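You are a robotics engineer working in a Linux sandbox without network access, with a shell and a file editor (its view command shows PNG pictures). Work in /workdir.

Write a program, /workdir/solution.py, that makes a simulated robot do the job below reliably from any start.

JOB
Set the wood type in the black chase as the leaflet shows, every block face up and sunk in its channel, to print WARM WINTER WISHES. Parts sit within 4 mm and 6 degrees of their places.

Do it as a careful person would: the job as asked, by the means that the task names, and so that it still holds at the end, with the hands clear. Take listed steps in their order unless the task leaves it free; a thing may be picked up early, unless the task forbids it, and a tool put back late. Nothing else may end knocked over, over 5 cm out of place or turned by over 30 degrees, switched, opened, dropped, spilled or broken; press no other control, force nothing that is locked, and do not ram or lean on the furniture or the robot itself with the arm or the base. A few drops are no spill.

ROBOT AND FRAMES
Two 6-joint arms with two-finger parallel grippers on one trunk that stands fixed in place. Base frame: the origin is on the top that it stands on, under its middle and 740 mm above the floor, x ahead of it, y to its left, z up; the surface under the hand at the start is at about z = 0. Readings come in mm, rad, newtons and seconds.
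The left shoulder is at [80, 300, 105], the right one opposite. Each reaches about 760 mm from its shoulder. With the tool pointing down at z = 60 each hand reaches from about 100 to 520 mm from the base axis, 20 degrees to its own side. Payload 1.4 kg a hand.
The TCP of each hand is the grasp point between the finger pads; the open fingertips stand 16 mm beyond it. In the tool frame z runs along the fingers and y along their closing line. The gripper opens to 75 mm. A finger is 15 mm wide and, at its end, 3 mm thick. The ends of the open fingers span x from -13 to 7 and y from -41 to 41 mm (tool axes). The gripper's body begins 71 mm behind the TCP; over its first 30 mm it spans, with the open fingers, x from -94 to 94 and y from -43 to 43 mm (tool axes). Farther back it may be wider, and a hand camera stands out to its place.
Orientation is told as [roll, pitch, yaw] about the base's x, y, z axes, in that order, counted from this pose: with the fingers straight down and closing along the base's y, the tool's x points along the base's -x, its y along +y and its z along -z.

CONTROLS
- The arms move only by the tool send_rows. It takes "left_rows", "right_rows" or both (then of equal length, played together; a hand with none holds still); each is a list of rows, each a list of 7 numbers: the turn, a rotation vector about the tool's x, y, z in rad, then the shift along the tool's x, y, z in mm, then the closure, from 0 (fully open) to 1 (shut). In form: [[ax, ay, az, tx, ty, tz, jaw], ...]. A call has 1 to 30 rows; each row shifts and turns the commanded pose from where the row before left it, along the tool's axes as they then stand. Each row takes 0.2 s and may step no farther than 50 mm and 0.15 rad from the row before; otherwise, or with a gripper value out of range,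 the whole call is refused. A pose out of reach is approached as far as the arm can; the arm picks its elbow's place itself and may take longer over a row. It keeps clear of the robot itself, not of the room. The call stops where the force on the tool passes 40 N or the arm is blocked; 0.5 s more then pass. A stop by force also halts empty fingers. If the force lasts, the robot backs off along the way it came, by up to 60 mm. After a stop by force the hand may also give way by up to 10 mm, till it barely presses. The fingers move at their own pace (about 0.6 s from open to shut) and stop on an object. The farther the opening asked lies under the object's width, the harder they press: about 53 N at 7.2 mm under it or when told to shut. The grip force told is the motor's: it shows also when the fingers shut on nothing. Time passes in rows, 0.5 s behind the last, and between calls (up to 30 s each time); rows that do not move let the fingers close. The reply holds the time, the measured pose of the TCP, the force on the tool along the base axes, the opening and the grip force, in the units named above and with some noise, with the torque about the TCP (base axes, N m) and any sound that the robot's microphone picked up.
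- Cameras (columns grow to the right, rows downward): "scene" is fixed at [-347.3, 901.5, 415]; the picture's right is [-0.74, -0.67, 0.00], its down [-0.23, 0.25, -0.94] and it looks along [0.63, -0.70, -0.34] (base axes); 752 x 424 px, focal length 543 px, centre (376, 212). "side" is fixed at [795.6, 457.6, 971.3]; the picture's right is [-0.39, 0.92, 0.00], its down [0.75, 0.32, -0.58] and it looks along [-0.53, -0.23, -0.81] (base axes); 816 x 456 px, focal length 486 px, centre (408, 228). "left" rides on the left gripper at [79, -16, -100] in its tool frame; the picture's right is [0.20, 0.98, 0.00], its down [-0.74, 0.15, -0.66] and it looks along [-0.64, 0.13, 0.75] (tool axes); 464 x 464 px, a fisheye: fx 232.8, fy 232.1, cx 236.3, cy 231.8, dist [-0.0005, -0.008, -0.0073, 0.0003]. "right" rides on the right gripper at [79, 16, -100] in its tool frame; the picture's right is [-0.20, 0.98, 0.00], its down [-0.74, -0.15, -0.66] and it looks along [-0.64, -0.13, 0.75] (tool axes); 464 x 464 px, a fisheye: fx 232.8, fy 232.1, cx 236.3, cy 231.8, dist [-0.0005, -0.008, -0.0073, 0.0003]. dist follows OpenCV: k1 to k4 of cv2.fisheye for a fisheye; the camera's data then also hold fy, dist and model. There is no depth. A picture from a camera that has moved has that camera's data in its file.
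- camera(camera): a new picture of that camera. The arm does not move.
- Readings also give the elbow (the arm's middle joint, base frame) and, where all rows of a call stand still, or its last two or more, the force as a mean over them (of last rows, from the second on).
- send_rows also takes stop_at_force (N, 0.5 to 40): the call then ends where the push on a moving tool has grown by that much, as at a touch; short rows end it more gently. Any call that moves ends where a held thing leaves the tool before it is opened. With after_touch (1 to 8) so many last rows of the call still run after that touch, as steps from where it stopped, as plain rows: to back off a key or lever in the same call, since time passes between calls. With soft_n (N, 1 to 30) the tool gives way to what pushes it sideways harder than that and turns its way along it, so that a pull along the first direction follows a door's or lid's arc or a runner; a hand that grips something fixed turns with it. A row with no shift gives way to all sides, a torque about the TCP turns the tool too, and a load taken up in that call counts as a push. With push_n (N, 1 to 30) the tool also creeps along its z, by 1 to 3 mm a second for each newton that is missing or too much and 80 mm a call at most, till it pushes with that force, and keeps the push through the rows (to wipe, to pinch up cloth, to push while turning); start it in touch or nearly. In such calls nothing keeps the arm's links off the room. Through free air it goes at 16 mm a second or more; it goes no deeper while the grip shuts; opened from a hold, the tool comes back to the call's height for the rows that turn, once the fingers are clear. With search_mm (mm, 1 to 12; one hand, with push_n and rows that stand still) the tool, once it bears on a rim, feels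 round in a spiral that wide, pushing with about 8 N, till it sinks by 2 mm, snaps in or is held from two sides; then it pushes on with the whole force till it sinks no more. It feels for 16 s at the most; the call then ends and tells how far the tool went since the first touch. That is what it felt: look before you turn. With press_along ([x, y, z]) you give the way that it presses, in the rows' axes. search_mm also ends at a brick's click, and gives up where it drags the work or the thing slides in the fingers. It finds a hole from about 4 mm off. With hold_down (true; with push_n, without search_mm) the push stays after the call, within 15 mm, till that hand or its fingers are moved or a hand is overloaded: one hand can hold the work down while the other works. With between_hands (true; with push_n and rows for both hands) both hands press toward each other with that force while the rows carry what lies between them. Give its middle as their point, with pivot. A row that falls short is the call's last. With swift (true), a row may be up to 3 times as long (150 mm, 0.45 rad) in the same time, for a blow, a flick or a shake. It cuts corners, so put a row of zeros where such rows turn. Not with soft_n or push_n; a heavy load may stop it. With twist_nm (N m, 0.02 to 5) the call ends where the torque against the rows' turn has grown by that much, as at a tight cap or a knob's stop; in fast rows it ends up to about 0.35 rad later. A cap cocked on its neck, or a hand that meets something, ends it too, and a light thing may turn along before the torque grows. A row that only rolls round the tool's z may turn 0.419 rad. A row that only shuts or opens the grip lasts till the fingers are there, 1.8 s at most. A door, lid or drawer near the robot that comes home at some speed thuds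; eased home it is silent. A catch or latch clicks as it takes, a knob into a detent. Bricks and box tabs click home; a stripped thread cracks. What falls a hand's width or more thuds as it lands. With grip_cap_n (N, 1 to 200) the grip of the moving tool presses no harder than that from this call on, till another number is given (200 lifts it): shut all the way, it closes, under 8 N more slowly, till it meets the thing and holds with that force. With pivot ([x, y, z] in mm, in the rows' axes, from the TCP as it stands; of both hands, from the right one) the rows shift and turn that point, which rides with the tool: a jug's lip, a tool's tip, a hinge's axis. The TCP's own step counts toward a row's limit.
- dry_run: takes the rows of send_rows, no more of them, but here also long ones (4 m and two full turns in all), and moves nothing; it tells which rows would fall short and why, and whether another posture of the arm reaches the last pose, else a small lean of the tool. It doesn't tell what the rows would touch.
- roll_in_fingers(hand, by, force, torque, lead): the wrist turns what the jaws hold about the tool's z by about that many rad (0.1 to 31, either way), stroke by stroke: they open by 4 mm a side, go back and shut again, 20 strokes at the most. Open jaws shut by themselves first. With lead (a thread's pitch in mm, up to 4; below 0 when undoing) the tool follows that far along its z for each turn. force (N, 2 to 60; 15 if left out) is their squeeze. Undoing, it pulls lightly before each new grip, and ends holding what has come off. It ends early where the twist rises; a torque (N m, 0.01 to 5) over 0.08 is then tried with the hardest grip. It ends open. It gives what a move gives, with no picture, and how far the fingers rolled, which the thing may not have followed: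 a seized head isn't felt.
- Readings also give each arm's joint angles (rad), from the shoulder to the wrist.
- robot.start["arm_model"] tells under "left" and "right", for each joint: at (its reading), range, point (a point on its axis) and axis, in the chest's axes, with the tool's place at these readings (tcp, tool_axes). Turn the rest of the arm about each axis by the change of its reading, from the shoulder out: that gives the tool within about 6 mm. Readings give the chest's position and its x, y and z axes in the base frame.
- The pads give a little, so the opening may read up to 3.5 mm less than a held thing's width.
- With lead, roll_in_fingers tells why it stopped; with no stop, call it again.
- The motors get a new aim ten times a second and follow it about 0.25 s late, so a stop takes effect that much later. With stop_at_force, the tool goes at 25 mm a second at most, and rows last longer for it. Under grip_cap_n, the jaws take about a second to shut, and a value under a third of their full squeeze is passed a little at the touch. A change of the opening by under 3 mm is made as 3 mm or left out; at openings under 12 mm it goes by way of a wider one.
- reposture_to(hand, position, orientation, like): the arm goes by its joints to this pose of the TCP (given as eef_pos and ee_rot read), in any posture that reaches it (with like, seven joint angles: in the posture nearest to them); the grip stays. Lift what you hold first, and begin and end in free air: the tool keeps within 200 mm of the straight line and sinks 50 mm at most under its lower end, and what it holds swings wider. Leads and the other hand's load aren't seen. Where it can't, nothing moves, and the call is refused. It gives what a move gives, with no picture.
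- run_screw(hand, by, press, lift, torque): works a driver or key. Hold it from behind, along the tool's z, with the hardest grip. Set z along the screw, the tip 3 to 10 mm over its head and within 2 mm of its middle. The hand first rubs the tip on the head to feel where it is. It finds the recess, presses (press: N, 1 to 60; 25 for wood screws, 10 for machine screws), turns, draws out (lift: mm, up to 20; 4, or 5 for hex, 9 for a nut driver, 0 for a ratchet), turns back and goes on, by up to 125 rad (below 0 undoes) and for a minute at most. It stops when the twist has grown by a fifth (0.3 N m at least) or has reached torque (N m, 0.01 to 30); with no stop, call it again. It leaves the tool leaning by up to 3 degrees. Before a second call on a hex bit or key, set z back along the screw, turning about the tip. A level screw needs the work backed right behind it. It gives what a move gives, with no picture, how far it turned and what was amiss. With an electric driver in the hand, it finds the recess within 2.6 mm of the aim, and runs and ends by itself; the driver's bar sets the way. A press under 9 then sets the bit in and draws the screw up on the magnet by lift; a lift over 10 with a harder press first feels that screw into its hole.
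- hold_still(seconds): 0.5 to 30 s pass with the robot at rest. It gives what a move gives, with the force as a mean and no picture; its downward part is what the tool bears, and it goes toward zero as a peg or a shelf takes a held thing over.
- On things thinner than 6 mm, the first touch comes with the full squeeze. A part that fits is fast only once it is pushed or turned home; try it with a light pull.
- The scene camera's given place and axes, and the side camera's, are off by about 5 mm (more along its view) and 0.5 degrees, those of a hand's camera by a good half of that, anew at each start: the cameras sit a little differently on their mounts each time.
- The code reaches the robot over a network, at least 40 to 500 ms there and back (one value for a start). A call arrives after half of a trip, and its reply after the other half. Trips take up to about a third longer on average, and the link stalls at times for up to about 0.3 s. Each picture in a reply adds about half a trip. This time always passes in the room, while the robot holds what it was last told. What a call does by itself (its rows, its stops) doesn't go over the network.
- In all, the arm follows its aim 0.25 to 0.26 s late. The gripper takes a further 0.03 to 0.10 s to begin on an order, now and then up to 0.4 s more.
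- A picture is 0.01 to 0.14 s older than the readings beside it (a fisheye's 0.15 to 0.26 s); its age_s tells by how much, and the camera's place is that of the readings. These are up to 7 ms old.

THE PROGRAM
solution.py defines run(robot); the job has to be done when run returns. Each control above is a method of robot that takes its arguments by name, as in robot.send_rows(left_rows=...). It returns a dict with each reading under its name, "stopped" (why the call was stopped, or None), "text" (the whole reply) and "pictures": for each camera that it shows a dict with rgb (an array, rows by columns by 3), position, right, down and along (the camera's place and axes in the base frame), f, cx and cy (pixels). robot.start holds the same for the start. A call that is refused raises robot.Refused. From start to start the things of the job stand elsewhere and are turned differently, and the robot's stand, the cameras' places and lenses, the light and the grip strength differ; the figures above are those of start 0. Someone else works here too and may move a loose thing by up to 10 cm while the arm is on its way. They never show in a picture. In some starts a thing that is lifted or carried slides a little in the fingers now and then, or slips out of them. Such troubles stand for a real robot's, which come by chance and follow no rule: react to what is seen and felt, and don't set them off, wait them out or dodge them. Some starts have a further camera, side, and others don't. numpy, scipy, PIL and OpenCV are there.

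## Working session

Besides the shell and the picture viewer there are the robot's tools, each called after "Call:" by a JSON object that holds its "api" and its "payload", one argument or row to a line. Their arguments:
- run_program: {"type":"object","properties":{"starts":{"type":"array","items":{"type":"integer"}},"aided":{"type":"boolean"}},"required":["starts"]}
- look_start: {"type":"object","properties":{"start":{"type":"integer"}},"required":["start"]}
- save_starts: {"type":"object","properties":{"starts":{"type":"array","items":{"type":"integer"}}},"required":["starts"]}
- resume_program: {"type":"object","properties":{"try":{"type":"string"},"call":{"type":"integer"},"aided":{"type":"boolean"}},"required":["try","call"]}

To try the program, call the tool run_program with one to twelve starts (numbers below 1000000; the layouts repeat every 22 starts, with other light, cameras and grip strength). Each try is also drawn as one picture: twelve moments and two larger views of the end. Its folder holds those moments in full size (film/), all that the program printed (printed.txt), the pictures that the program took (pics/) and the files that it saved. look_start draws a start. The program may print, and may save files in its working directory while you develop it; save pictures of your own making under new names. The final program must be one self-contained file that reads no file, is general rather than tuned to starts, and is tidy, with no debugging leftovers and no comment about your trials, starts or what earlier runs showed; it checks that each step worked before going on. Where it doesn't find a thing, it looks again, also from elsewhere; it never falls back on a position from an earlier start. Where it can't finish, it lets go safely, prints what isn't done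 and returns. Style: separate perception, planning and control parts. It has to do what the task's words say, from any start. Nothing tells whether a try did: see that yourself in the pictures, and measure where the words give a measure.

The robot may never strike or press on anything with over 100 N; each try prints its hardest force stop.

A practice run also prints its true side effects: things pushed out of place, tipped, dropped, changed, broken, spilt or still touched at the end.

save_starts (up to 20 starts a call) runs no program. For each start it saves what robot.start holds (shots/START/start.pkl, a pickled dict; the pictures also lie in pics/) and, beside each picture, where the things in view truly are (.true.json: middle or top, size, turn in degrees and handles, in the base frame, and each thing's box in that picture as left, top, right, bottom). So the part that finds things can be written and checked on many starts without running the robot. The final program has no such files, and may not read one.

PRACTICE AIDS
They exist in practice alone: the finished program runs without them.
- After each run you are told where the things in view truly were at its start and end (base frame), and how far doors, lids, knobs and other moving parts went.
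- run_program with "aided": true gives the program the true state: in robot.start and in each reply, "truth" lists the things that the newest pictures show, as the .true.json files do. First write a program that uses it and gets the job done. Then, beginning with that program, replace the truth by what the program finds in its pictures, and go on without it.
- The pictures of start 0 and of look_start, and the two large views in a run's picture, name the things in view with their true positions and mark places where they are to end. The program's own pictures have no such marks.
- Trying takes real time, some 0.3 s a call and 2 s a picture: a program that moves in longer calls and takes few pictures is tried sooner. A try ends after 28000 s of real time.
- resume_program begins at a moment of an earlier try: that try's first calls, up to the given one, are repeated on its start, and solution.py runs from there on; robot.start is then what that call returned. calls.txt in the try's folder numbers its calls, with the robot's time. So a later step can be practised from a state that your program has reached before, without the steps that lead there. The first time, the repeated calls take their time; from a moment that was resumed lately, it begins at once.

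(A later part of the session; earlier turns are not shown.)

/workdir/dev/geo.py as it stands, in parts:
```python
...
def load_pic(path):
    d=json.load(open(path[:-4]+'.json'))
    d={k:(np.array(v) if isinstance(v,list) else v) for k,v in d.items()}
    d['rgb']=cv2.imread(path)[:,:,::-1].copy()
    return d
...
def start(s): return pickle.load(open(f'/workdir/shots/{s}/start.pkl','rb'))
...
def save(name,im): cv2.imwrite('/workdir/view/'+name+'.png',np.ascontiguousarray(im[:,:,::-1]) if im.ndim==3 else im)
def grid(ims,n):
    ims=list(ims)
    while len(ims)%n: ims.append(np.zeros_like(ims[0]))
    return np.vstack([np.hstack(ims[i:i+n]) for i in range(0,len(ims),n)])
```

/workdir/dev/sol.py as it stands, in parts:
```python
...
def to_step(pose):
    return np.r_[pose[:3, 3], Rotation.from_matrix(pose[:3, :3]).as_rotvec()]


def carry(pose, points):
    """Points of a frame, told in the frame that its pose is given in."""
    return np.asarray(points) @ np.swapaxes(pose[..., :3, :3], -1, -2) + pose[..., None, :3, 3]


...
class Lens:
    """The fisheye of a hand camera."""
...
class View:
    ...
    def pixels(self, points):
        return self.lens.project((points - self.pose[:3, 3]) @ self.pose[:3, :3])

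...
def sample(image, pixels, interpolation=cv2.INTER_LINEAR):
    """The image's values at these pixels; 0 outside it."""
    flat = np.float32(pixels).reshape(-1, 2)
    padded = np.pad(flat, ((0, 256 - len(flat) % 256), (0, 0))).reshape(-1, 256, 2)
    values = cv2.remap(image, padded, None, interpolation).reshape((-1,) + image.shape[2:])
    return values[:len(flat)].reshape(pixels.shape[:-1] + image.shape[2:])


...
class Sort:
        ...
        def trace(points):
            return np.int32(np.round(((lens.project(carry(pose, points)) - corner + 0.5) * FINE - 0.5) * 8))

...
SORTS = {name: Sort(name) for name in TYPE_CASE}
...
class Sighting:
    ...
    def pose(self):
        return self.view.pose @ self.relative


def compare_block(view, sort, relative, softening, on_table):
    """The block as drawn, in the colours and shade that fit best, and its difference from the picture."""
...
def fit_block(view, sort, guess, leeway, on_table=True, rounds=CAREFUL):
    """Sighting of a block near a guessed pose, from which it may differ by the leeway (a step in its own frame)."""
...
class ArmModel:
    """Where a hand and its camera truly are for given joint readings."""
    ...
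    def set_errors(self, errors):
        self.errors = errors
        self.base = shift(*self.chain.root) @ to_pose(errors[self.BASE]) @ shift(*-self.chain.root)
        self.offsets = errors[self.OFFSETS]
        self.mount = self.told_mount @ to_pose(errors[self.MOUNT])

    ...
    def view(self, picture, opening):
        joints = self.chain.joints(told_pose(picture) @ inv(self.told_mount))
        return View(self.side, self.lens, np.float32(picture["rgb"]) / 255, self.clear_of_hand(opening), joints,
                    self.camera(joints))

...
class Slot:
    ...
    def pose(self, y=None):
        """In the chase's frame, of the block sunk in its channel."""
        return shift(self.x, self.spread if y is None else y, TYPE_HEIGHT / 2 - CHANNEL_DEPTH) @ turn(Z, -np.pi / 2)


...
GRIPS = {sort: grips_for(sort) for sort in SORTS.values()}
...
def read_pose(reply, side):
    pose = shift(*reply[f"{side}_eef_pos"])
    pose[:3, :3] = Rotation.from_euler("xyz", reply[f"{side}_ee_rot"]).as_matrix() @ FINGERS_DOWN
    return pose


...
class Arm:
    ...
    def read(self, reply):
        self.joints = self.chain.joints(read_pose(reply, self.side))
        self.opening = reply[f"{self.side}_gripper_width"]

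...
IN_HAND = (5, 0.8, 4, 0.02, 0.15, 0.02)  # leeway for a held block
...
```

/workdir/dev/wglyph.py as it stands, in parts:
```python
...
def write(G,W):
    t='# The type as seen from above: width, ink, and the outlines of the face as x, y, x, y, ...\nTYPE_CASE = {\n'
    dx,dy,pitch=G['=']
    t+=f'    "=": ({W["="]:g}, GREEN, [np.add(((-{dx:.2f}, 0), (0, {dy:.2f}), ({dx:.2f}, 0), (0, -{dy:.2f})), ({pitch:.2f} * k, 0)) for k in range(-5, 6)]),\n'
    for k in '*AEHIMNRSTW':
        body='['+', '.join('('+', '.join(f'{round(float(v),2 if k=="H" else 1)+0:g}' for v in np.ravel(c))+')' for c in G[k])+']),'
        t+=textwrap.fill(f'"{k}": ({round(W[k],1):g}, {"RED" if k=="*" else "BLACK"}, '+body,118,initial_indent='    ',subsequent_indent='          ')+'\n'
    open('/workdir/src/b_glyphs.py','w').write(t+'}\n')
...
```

```bash
cd /workdir; grep -v "   mv\|   open" runs/009_start7/log.txt | sed 's/np.float[0-9]*//g; s/array//g' | cut -c1-230 | head -90; tail -3 runs/009_start7/calls.txt | cut -c1-200
```

```text
   3    4.5 search_chase ((0.01), (0.83), '(336.4 228.9 14.8 | 3.4 1.6 -2.6)')
   6    8.0 search_chase None
   6    8.0 calib (344.7 213.5 15.7 | 0.0 0.0 -2.7) [([  0,   0,  -1,  -7,  -1,   0,   0,  -4,  -4, -34, -38,   0,   0,   0,   0,   0,  -1,   0]), ([0, 0, 0, 0, 0, 0, 0, 0, 0, 0, 0, 0, 0, 0, 0, 0, 0, 0])]
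   9   14.7 search_chase ((0.01), (0.98), '(346.7 216.4 15.0 | 0.6 -0.4 -2.1)')
   9   14.7 calib (346.3 211.7 15.7 | 0.0 0.0 -0.8) [([  0,   0,   0,   4,  -2,   0,   0,   0, -10, -38, -48, -32,   0,   1,   0,   0,   0,  -1]), ([0, 0, 0, 0, 0, 0, 0, 0, 0, 0, 0, 0, 0, 0, 0, 0, 0, 0])]
  11   19.8 search_chase ((0.05), (0.97), '(344.3 212.9 14.8 | 0.1 0.4 -1.0)')
  11   19.8 calib (346.3 212.9 15.7 | 0.0 0.0 -0.8) [([  0,   0,   0,   1,  -2,   0,   0,  -1,  -8, -39, -47, -31,   1,   1,   1,   2,   2,   0]), ([0, 0, 0, 0, 0, 0, 0, 0, 0, 0, 0, 0, 0, 0, 0, 0, 0, 0])]
  14   29.2 search_chase ((0.02), (1.0), '(345.3 211.0 15.1 | -0.2 0.2 -0.8)')
  14   29.2 calib (347.1 212.3 15.7 | 0.0 0.0 -0.7) [([  0,   0,   2,   5,   2,   0,   0,  -5,  -3, -46, -46, -33,   0,   1,   1,   2,   1,   0]), ([0, 0, 0, 0, 0, 0, 0, 0, 0, 0, 0, 0, 0, 0, 0, 0, 0, 0])]
  16   32.8 search_chase ((0.03), (0.85), '(345.8 212.5 16.3 | 0.0 0.3 -0.8)')
  16   32.8 calib (347.4 212.1 15.7 | 0.0 0.0 -0.6) [([  0,   0,   2,   6,   2,   0,   0,  -3,  -3, -49, -47, -35,   0,   2,   1,   2,   1,  -1]), ([0, 0, 0, 0, 0, 0, 0, 0, 0, 0, 0, 0, 0, 0, 0, 0, 0, 0])]
  16   32.8 fingers ((0.0), ([0.23, 0.59, 1.59, 0.  , 0.  , 0.  ]))
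  16   32.8 calib (347.6 211.8 15.7 | 0.0 0.0 -0.8) [([  0,   0,   2,   6,   3,   0,   0,  -4,  -9, -44, -47, -32,   0,   1,   2,   3,   1,   0]), ([0, 0, 0, 0, 0, 0, 0, 0, 0, 0, 0, 0, 0, 0, 0, 0, 0, 0])]
  16   32.8 leaflet (181.8 15.1 -15.7 | 0.0 0.0 0.4)
  16   32.8 study  missing ==**WWWARRMIINTEESSH doubt 1702
  16   32.8 study  missing ==**WWWARRMIINTEESSH doubt 1650
  16   32.8 study WR*?M? missing ==**WWARMIINTEESSH doubt 1564
  16   32.8 study WR*?M?*? missing ==**WWARMIINTEESSH doubt 1546
  18   41.8 study WR*?M?*ITWAESE? missing ==*WRMINESH doubt 1213
  20   47.2 study WR*?M?*ITWAESE?I?M?R?NI? missing ==*WRMIESH doubt 1029
  22   55.0 study WR*ITWAESE?I?M?R?NI?M*R?S?RWH missing ==IES doubt 778
  24   60.8 study WR*ITWAESE?I?M?R?NI?M*R?RWHE?IS missing ==E doubt 584
  26   64.2 study WR*ITWAESE?I?M?R?NI?M*R?RWHIS missing ==E doubt 495
  28   70.2 LOSE * (469.5 56.8 11.5 | 0.0 0.0 122.8)
  28   70.2 study WRITWAESE?I?M?R?NI?M*R?RWHISR?*? missing ==*E doubt 426
  30   76.3 study WRITWAESE?I?M?R?NI?M*RWHISR?*?IRII missing ==*E doubt 354
  32   84.7 study WRITWAESE?I?M?R?NI?M*RWHISR?IRII* missing ==E doubt 311
  34   89.7 study WRITWAESE?I?M?R?NI?M*RWHISR?IRII* missing ==E doubt 280
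  36   93.8 study WRITWAESE?I?R?NI?M*RWHISR?IRII*I missing ==E doubt 257
  38   98.4 study WRITWAESE?I?R?NI?M*RWHISIRII*IE?R?I?R?I?E?R?H? missing ==E doubt 246
  40  104.0 study WRITWAESE?I?R?NI?M*RWHISIRII*IE?R?I?R?I?R?H? missing ==E doubt 230
  43  115.9 search_chase ((0.02), (0.82), '(322.0 251.2 27.4 | 4.5 -0.2 0.9)')
  43  115.9 calib (342.5 214.4 15.7 | 0.0 0.0 -0.8) [([ -4,   3,   1,   3,  -2,  -1,  -1,   2, -11, -39, -45, -35,   0,   0,   2,   1,   0,   0]), ([  4,  -3,   1,  -2,   3, -15, -15,   3,   6,  59, -27, -10,   0,   0,  -2,   1,  
  45  121.3 search_chase ((0.08), (0.92), '(346.5 207.9 17.3 | 0.2 0.2 -1.0)')
  45  121.3 calib (341.4 211.0 15.7 | 0.0 0.0 -1.4) [([ -5,   2,   1,   3,  -2,  -6,  -6,   2, -11, -39, -45, -35,   0,   0,   2,   1,   0,   0]), ([  5,  -2,   1,  -3,   9, -10, -10,   3,   6,  58, -41,   6,   1,  -1,  -6,  -1,  
  47  125.5 search_chase ((0.0), (0.87), '(343.4 212.4 16.6 | -0.2 -0.3 -1.6)')
  47  125.5 calib (341.2 211.0 15.7 | 0.0 0.0 -1.5) [([ -5,   3,   1,   3,  -2,  -7,  -7,   2, -11, -39, -45, -35,   0,   0,   2,   1,   0,   0]), ([  5,  -3,   1,  -2,   7, -10, -10,   1,  15,  54, -39,   7,   1,  -1,  -5,   0,  
  50  134.4 search_chase ((0.02), (0.89), '(339.7 211.4 15.4 | -0.3 -0.1 -1.3)')
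  50  134.4 calib (340.9 210.6 15.7 | 0.0 0.0 -1.6) [([ -5,   3,   1,   3,  -2,  -8,  -8,   2, -11, -39, -45, -35,   0,   0,   2,   1,   0,   0]), ([  5,  -3,   1,  -2,   8, -10, -10,  -3,  17,  53, -40,  11,   1,  -1,  -5,   0,  
  50  134.4 fingers ((0.0), ([-1.13, -3.12, -0.93,  0.  ,  0.  , -0.01]))
  50  134.4 calib (339.8 210.3 15.7 | 0.0 0.0 -2.1) [([ -5,   5,   1,   3,  -2, -12, -12,   2, -11, -39, -45, -34,   0,   0,   2,   1,   0,   0]), ([  5,  -5,   2,  -5,   2,  -6,  -6,  -4,  10,  61, -38,  31,  -1,  -3,  -1,   1,  
  50  134.4 study WRITWAESE?I?R?NI?M*RWHISIRII*IE?R?I?R?I?R?H? missing ==E doubt 226
  50  134.4 study WRITWAESE?I?R?NI?M*RWHISIRII*IE?R?I?R?I?R?H?= missing =E doubt 222
  50  134.4 study WRITWAESE?I?R?NI?M*RWHISIRII*IE?R?I?R?I?R?H?= missing =E doubt 221
  50  134.4 study WRITWAESE?I?R?NI?M*RWHISIRII*IE?R?I?R?I?R?H?= missing =E doubt 221
  52  143.4 study WRITWAESI?R?NI?M*RWHISIRII*IE?R?I?R?I?R?H?=W?AA? missing =E doubt 188
  55  157.5 study WRITWAESI?R?NI?M*RWHISIRII*IE?R?I?R?I?R?H?=W?AA?E missing = doubt 170
  57  162.3 study WRITWAESI?R?NI?M*RWHISIRII*IE?R?I?R?I?R?H?=W?AA?E missing = doubt 124
  59  167.6 study WRITWAESI?R?NI?M*RWHISIRII*IE?R?I?R?I?R?H?=W?AA?E missing = doubt 118
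  61  172.0 study WRITWAESI?R?NI?M*RWHISIRII*IE?R?I?R?I?R?H?=W?AA?E missing = doubt 114
  63  176.2 study WRITWAESI?R?NI?M*RWHISIRII*IE?R?I?R?I?R?H?=W?AA?E missing = doubt 107
  65  181.4 study WRITWAESI?R?NI?M*RWHISIRII*IE?R?I?R?I?R?H?=W?AA?E missing = doubt 104
  67  188.6 LOSE I (-11.3 -397.2 11.5 | 0.0 0.0 58.7)
  67  188.6 study WRITWAESI?R?NI?M*RWHISIRII*E?R?I?R?I?R?H?=W?AA?EH?I?R? missing = doubt 102
  69  192.5 study WRITWAESI?R?NI?M*RWHISIRII*E?R?I?R?I?R?H?=W?AA?EH?I?R?R? missing = doubt 99
  71  200.7 LOSE * (266.1 356.8 11.5 | 0.0 0.0 -94.6)
  71  200.7 study WRITWAESI?R?NI?MRWHISIRII*E?R?I?R?I?R?H?=W?AA?EH?I?R?R? missing =* doubt 119
  73  203.9 study WRITWAESI?R?NI?MRWHISIRII*E?R?I?R?I?R?H?=W?AA?EH?I?R?R? missing =* doubt 99
  75  208.4 study WRITWAESI?R?NI?MRWHISIRII*E?R?I?R?I?R?H?=W?AA?EH?I?R?R?* missing = doubt 89
  77  212.7 study WRITWAESI?R?NI?MRWHISIRII*E?R?I?R?I?R?H?=W?AA?EH?I?R?R?*H?IR? missing = doubt 84
  79  219.6 study WRITWAESI?R?NI?MRWHISIRII*E?R?I?R?I?R?H?=W?AA?EH?I?R?R?*H?IR? missing = doubt 81
  82  233.9 study WRITWAESI?R?NI?MRWHISIRII*E?R?I?R?=W?AA?EH?I?R?R?*H?IR?I?M?I?I? missing = doubt 78
  84  240.2 study WRITWAESI?R?NI?MRWHISIRII*E?R?I?R?=W?AA?EH?I?R?*H?IR?I?M?I?I?R?I missing = doubt 77
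  84  240.2 calib (340.8 210.9 15.7 | 0.0 0.0 -1.8) [([ -5,   4,   2,   3,  -2,  -9,  -9,   3,  -8, -43, -45, -31,   0,   0,   2,   0,   3,  -1]), ([  5,  -4,   1,  -2,   2,  -9,  -9,  -1,   5,  65, -34,  23,  -1,  -3,  -1,   0,  
  84  240.2 block W True (269.6 475.9 11.5 | 0.0 0.0 -177.0) 5 [0.07 0.07 0.08 0.06 0.08]
  84  240.2 block R True (330.5 439.2 11.5 | 0.0 0.0 92.5) 6 [0.06 0.1  0.07 0.06 0.16 0.06]
  84  240.2 block I True (514.0 -218.6 11.5 | 0.0 0.0 117.7) 3 [0.05 0.06 0.07]
  84  240.2 block T True (287.4 -48.4 11.5 | 0.0 0.0 117.8) 6 [0.06 0.07 0.06 0.11 0.08 0.06]
  84  240.2 block W True (286.0 -270.4 11.5 | 0.0 0.0 -39.1) 4 [0.08 0.07 0.08 0.08]
  84  240.2 block A True (222.0 -74.7 11.5 | 0.0 0.0 160.8) 5 [0.08 0.07 0.08 0.07 0.06]
  84  240.2 block E True (372.8 -71.1 11.5 | 0.0 0.0 99.4) 7 [0.09 0.06 0.13 0.14 0.08 0.07 0.06]
  84  240.2 block S True (344.2 -153.9 11.5 | 0.0 0.0 -44.7) 4 [0.1  0.07 0.1  0.08]
  84  240.2 block I False (195.5 -446.7 11.5 | 0.0 0.0 94.7) 1 [0.14]
  84  240.2 block R False (291.0 -382.3 11.5 | 0.0 0.0 -72.6) 1 [0.2]
  84  240.2 block N True (101.0 -65.9 11.5 | 0.0 0.0 -89.7) 5 [0.07 0.07 0.06 0.07 0.06]
  84  240.2 block I False (253.5 -425.5 11.5 | 0.0 0.0 -67.6) 1 [0.09]
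  84  240.2 block M True (202.6 379.1 11.5 | 0.0 0.0 89.3) 2 [0.06 0.1 ]
  84  240.2 block R True (429.1 635.6 11.5 | 0.0 0.0 65.1) 4 [0.06 0.05 0.06 0.06]
  84  240.2 block W True (371.9 506.5 11.5 | 0.0 0.0 112.4) 3 [0.09 0.06 0.07]
  84  240.2 block H True (453.0 570.2 11.5 | 0.0 0.0 -16.1) 3 [0.1  0.08 0.05]
  84  240.2 block I True (192.6 472.8 11.5 | 0.0 0.0 -116.3) 6 [0.1  0.14 0.06 0.08 0.06 0.07]
  84  240.2 block S True (251.8 614.4 11.5 | 0.0 0.0 145.4) 5 [0.13 0.08 0.07 0.08 0.17]
  84  240.2 block I True (830.9 656.1 11.5 | 0.0 0.0 53.2) 1 [0.1]
  84  240.2 block R True (846.0 616.9 11.5 | 0.0 0.0 170.4) 1 [0.1]
  84  240.2 block I True (802.7 699.5 11.5 | 0.0 0.0 55.9) 1 [0.13]
  84  240.2 block I True (765.5 746.4 11.5 | 0.0 0.0 78.9) 1 [0.14]
  84  240.2 block * True (461.0 59.5 11.5 | 0.0 0.0 122.0) 2 [0.13 0.13]
  84  240.2 block E False (745.7 -147.0 11.5 | 0.0 0.0 11.3) 1 [0.2]
  84  240.2 block R False (750.0 -112.4 11.5 | 0.0 0.0 -150.3) 1 [0.19]
  84  240.2 block I False (743.6 -188.6 11.5 | 0.0 0.0 146.4) 1 [0.2]
115 308.2 s camera
116 312.4 s send_rows
117 312.5 s camera
```

View /workdir/runs/009_start7/film.png

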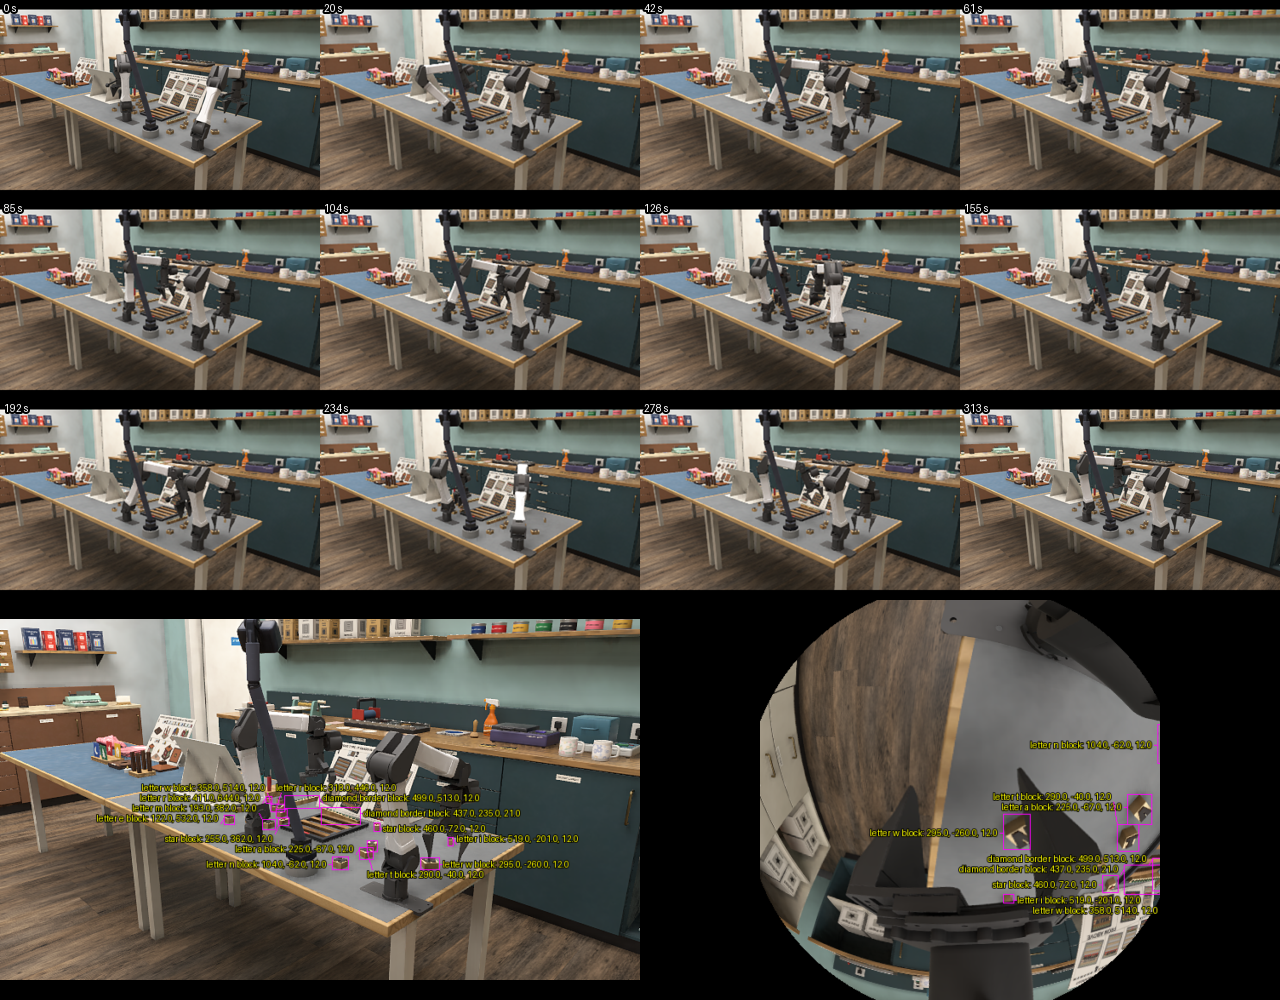

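```bash
cd /workdir; cat > dev/lg.sh <<'E'
#!/bin/bash
# usage: lg.sh rundir [from_call] [to_call] [grep -v pattern]
awk -v a=${2:-0} -v b=${3:-99999} '($1+0>=a && $1+0<=b) || $1!~/^[0-9]+$/' /workdir/runs/$1*/log.txt | grep -v "${4:-ZZZZ}" | sed 's/np.float[0-9]*//g; s/array//g; s/  */ /g' | cut -c1-${W:-200}
E
chmod +x dev/lg.sh; dev/lg.sh 009 85 117 "study"; cat > dev/tr.py <<'E'
import geo,pickle,glob,time
from sol import *
np.set_printoptions(linewidth=200,suppress=True,precision=2)
def load(run):
    d=glob.glob(f'/workdir/runs/{run}*')[0]; D=pickle.load(open(d+'/trace.pkl','rb'))
    V={}; models={}
    for e in D:
        if e[0]=='view':
            _,call,side,pic,op,err=e
            if side not in models:
                m=ArmModel(side,pic,np.eye(4)); p0=geo.load_pic(d+f'/pics/000_{side}.png')
                m.told_mount=MOUNT[side](p0); models[side]=m
            V[call]=e
    last={e[2]:e[5] for e in V.values()}
    for s,m in models.items(): m.set_errors(last[s]); m.fingers=True
    return D,models,{c:models[e[2]].view(e[3],e[4]) for c,e in V.items()}
def show(v): return (np.clip(v.image,0,1)*255).astype(np.uint8).copy()
E
python3 - <<'E'
import json,glob
print(json.load(open('/workdir/runs/009_start7/pics/000_left.json')))
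print(len(glob.glob('/workdir/runs/009_start7/pics/*')))
E
```

```text
 85 247.2 mv r 19 [ 190. -364. 90.] err [-1.1 -1.5 1.5] [ 0 -13 2 1 -11 5] F [0.4, -0.4, 1.2] w 74.9 
 85 247.2 open 75.0 74.9
 86 250.6 mv l 12 [281. 36. 55.] err [-0.6 1.8 -1.1] [ 3 2 3 3 -2 0] F [-3.5, 4.1, -1.1] w 74.9 
 87 250.6 sight = ((0.214), (1.0), '(-0.6 -0.6 1.2 | -4.3 -0.1 0.0)')
 88 252.4 open 35.0 35.0
 89 254.2 mv l 5 [281. 35. 27.] err [ 0.2 1.3 -0.3] [3 2 0 3 0 3] F [-0.3, 0.1, 1.8] w 35.0 
 90 255.4 open 0 15.7
 91 257.2 mv l 6 [281. 35. 63.] err [-0.3 0.2 -4.2] [ 0 11 2 -3 -1 1] F [0.0, 0.7, -2.4] w 15.7 
 92 261.6 mv l 17 [443. 210. 65.] err [-0.2 0.8 -2. ] [0 5 0 0 6 1] F [-4.9, -0.4, -2.4] w 15.7 
 93 261.6 SETBACK <run_path>.Setback: the block in the fingers cannot be made out
 94 263.1 open 27.7 28.0
 95 264.3 mv l 2 [443. 210. 65.] err [ 0.1 -0. 0.1] [ 0 0 -1 1 0 0] F [-3.5, -0.5, -1.5] w 28.0 T
 97 266.5 open 75.0 74.9
 97 266.5 PLAN far border ('left', 'set', (0.8), '(279.7 33.7 12.7 | 0.0 0.0 -6.7)', '->', '(443.3 207.7 15.2 | 0.0 0.0 88.2)', 'grip', '(-24.0 0.0 15.0 | 180.0 0.0 180.0)')
 97 266.5 open 75.0 74.9
 98 271.2 mv l 17 [256. 38. 55.] err [ 0.4 1.9 -1.4] [ 5 3 2 1 -1 6] F [1.8, -1.2, 0.5] w 74.9 
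 99 271.2 sight = None
 99 271.2 LOSE = (279.7 33.7 12.7 | 0.0 0.0 -6.7)
 99 271.2 PLAN far border None
 100 277.7 mv l 13 [264. 7. 171.] err [-0.6 0.4 1.7] [ 1 -1 -6 8 -4 1] F [2.7, -2.2, 2.8] w 74.9 
 102 281.1 mv l 7 [320. 130. 172.] err [ 1.9 -1.6 2.6] [ -8 2 -10 -1 10 -10] F [1.8, -1.3, 1.0] w 74.9 
 104 288.4 mv l 8 [201. -31. 168.] err [-1.1 -1.2 -0.8] [-2 5 -2 0 -4 6] F [-0.9, 2.3, -1.3] w 74.9 
 106 295.6 mv l 11 [446. 166. 170.] err [0.8 0.2 0.2] [-2 0 -1 -1 6 -6] F [-3.4, 0.3, -2.6] w 74.9 
 107 295.6 LOSE * (460.1 60.2 11.5 | 0.0 0.0 121.7)
 108 298.7 mv l 6 [454. 71. 123.] err [-1.6 -0.5 -1.1] [-2 0 2 2 -2 4] F [-3.5, 2.1, -0.8] w 74.9 
 110 301.7 mv l 6 [403. -3. 168.] err [ 1.1 0.3 -0.7] [ 1 2 0 -2 2 -1] F [-0.6, 0.4, -2.9] w 74.9 
 112 305.2 mv l 8 [494. 154. 172.] err [ 0. -1.3 2. ] [ -3 4 -14 12 1 -6] F [1.2, -1.2, 0.0] w 74.9 
 114 308.2 mv l 5 [543. 144. 171.] err [ 0.1 -0.9 1.2] [-1 0 -3 0 -2 -1] F [-6.5, 1.0, -2.7] w 74.9 
 116 312.4 mv l 11 [254. 162. 160.] err [ 2. -0.6 0.4] [ 1 5 -6 -2 1 0] F [3.0, 0.3, 0.5] w 74.9 
 117 312.4 PLAN far border None
 117 312.4 END cpu 104 pics 50
{'position': [82.4, 523.9, 211.7], 'right': [-0.2068, 0.9783, 0.0049], 'down': [0.7332, 0.1516, 0.6629], 'along': [0.6479, 0.1407, -0.7487], 'f': 232.8, 'cx': 236.3, 'cy': 231.8, 'fy': 232.1, 'dist': [-0.0005, -0.008, -0.0073, 0.0003], 'model': 'fisheye', 'age_s': 0.214}
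108
```

```bash
cd /workdir/dev; python3 - <<'E'
import geo,numpy as np
for s in range(20):
    st=geo.start(s); print(s,np.round(st['left_eef_pos']),np.round(st['left_ee_rot'],1),np.round(st['right_eef_pos']),np.round(st['right_ee_rot'],1),end=' || ' if s%2==0 else '\n')
E
python3 - <<'E'
s=open('tr.py').read()
s=s.replace("m=ArmModel(side,pic,np.eye(4)); p0=geo.load_pic(d+f'/pics/000_{side}.png')\n                m.told_mount=MOUNT[side](p0); models[side]=m","st=geo.start(12); m=ArmModel(side,st['pictures'][side],read_pose(st,side)); m.lens=Lens(pic); models[side]=m")
open('tr.py','w').write(s)
E
cat > q1.py <<'E'
from tr import *
D,M,V=load('009')
print(list(V))
geo.save('a',cv2.resize(geo.grid([show(V[c])[:400] for c in(87,93,19 if 19 in V else 18)],3),None,fx=1.3,fy=1.3,interpolation=cv2.INTER_CUBIC))
E
python3 q1.py
```

```text
0 [399. 295. 104.] [-0.  0.  0.] [ 397. -295.  128.] [ 0.  0. -0.] || 1 [398. 294. 116.] [-0.  0.  0.] [ 398. -295.  120.] [ 0.  0. -0.]
2 [398. 295. 116.] [-0.  0.  0.] [ 398. -294.  121.] [ 0.  0. -0.] || 3 [399. 294. 114.] [-0.  0.  0.] [ 260. -475.  120.] [ 0.  0. -0.]
4 [399. 295. 116.] [-0.  0.  0.] [ 398. -294.  121.] [ 0.  0. -0.] || 5 [398. 294. 112.] [-0.  0.  0.] [ 401. -294.  120.] [ 0.  0. -0.]
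6 [398. 299. 116.] [-0.  0.  0.] [ 396. -295.  124.] [0. 0. 0.] || 7 [162. 541. 112.] [ 0. -0.  0.] [ 400. -295.  120.] [ 0.  0. -0.]
8 [397. 295. 120.] [-0.  0.  0.] [ 397. -295.  125.] [ 0.  0. -0.] || 9 [397. 295. 118.] [-0.  0.  0.] [ 398. -294.  124.] [ 0.  0. -0.]
10 [400. 296. 114.] [-0.  0.  0.] [ 399. -294.  121.] [0. 0. 0.] || 11 [399. 295. 123.] [-0.  0.  0.] [ 395. -295.  128.] [ 0.  0. -0.]
12 [399. 294. 116.] [-0.  0.  0.] [ 398. -295.  121.] [0. 0. 0.] || 13 [397. 295. 121.] [-0.  0.  0.] [ 395. -296.  126.] [0. 0. 0.]
14 [392. 294. 119.] [-0.  0.  0.] [ 399. -295.  121.] [0. 0. 0.] || 15 [400. 294. 109.] [-0.  0.  0.] [ 399. -295.  121.] [ 0.  0. -0.]
16 [398. 295. 120.] [-0.  0.  0.] [ 398. -295.  125.] [ 0.  0. -0.] || 17 [396. 295. 116.] [-0.  0.  0.] [ 399. -295.  121.] [0. 0. 0.]
18 [397. 294. 126.] [-0.  0.  0.] [ 397. -295.  125.] [ 0.  0. -0.] || 19 [397. 295. 122.] [-0.  0.  0.] [ 395. -295.  127.] [ 0.  0. -0.]
[3, 6, 9, 11, 14, 16, 18, 20, 22, 24, 26, 28, 30, 32, 34, 36, 38, 40, 43, 45, 47, 50, 52, 55, 57, 59, 61, 63, 65, 67, 69, 71, 73, 75, 77, 79, 82, 84, 87, 93, 99, 101, 103, 105, 107, 109, 111, 113, 115, 117]
```

View /workdir/view/a.png

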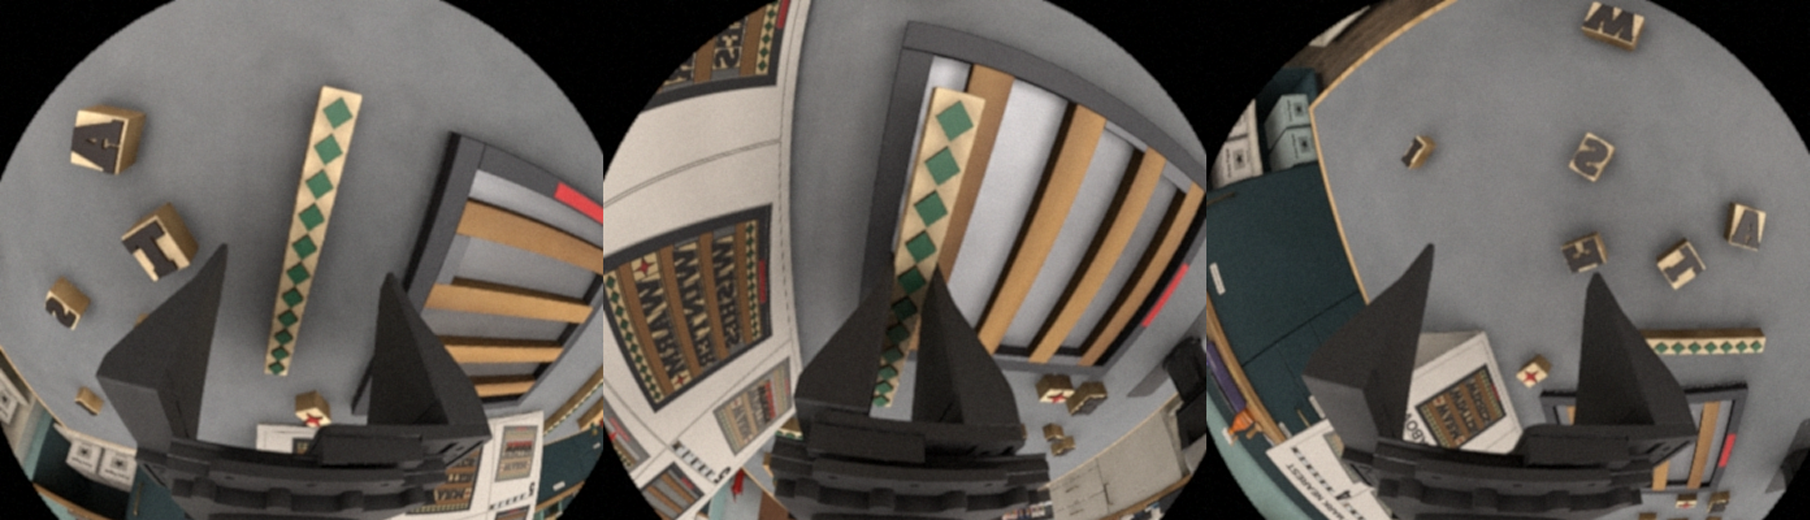

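```bash
cd /workdir/dev; cat > q2.py <<'E'
from tr import *
D,M,V=load('009')
def rect(v,pose,sort,res=6,z=11.5,m=4):
    xs=np.arange(-sort.half[0]-m,sort.half[0]+m,1/res); ys=np.arange(sort.half[1]+m,-sort.half[1]-m,-1/res)
    P=np.stack(np.broadcast_arrays(xs[None],ys[:,None],z),-1)
    im=sample(v.image,v.pixels(carry(pose,P)),cv2.INTER_CUBIC); im=(np.clip(im*1.3,0,1)*255).astype(np.uint8)
    f=lambda o:np.int32(8*np.c_[(o[:,0]-xs[0])*res,(ys[0]-o[:,1])*res])
    cv2.polylines(im,[f(o) for o in sort.outlines],True,(0,255,255),1,cv2.LINE_AA,3)
    return im
if __name__=='__main__':
    b=SORTS['=']; ims=[]
    rel=[e[3] for e in D if e[0]=='block' and e[1]==87][0]; p=V[87].pose@rel
    ims.append(rect(V[87],p,b,7))
    tool=M['left'].tool(V[93].joints); g=GRIPS[b][0][0]
    for g in GRIPS[b][0]:
        if abs(g.hold[0,3]-1)<3 and g.cost==0:
            f=fit_block(V[93],b,tool@inv(g.hold),IN_HAND,False); print(f.misfit,f.share,to_step(g.hold@inv(tool)@f.pose))
    ims.append(rect(V[93],f.pose,b,7))
    c=compare_block(V[93],b,f.relative,0,False); print(c[0].shape)
    d=np.hstack([c[0]*.5,c[0]*.5-c[1]*.5,0.5+c[1]*(c[2]>0)[...,None]]); d=(np.clip(d,0,1)*255).astype(np.uint8)
    c=compare_block(V[87],b,rel,0,True); e=np.hstack([c[0]*.5,c[0]*.5-c[1]*.5,0.5+c[1]*(c[2]>0)[...,None]]); e=(np.clip(e,0,1)*255).astype(np.uint8)
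    W=ims[0].shape[1]; row=np.zeros((520,W,3),np.uint8)
    for x,k in((0,d),(700,e)): k=cv2.resize(k,None,fx=1.9,fy=1.9); row[:k.shape[0],x:x+k.shape[1]]=k[:520,:W-x]
    geo.save('a',np.vstack(ims+[row]))
E
python3 q2.py
```

```text
0.2912154225192542 0.8337281443880429 [-0.43  0.09  0.02 -0.01  0.   -0.  ]
0.29121543584493104 0.8337281443880429 [ 0.43 -0.09  0.02  0.01 -0.   -0.  ]
(281, 109, 3)
```

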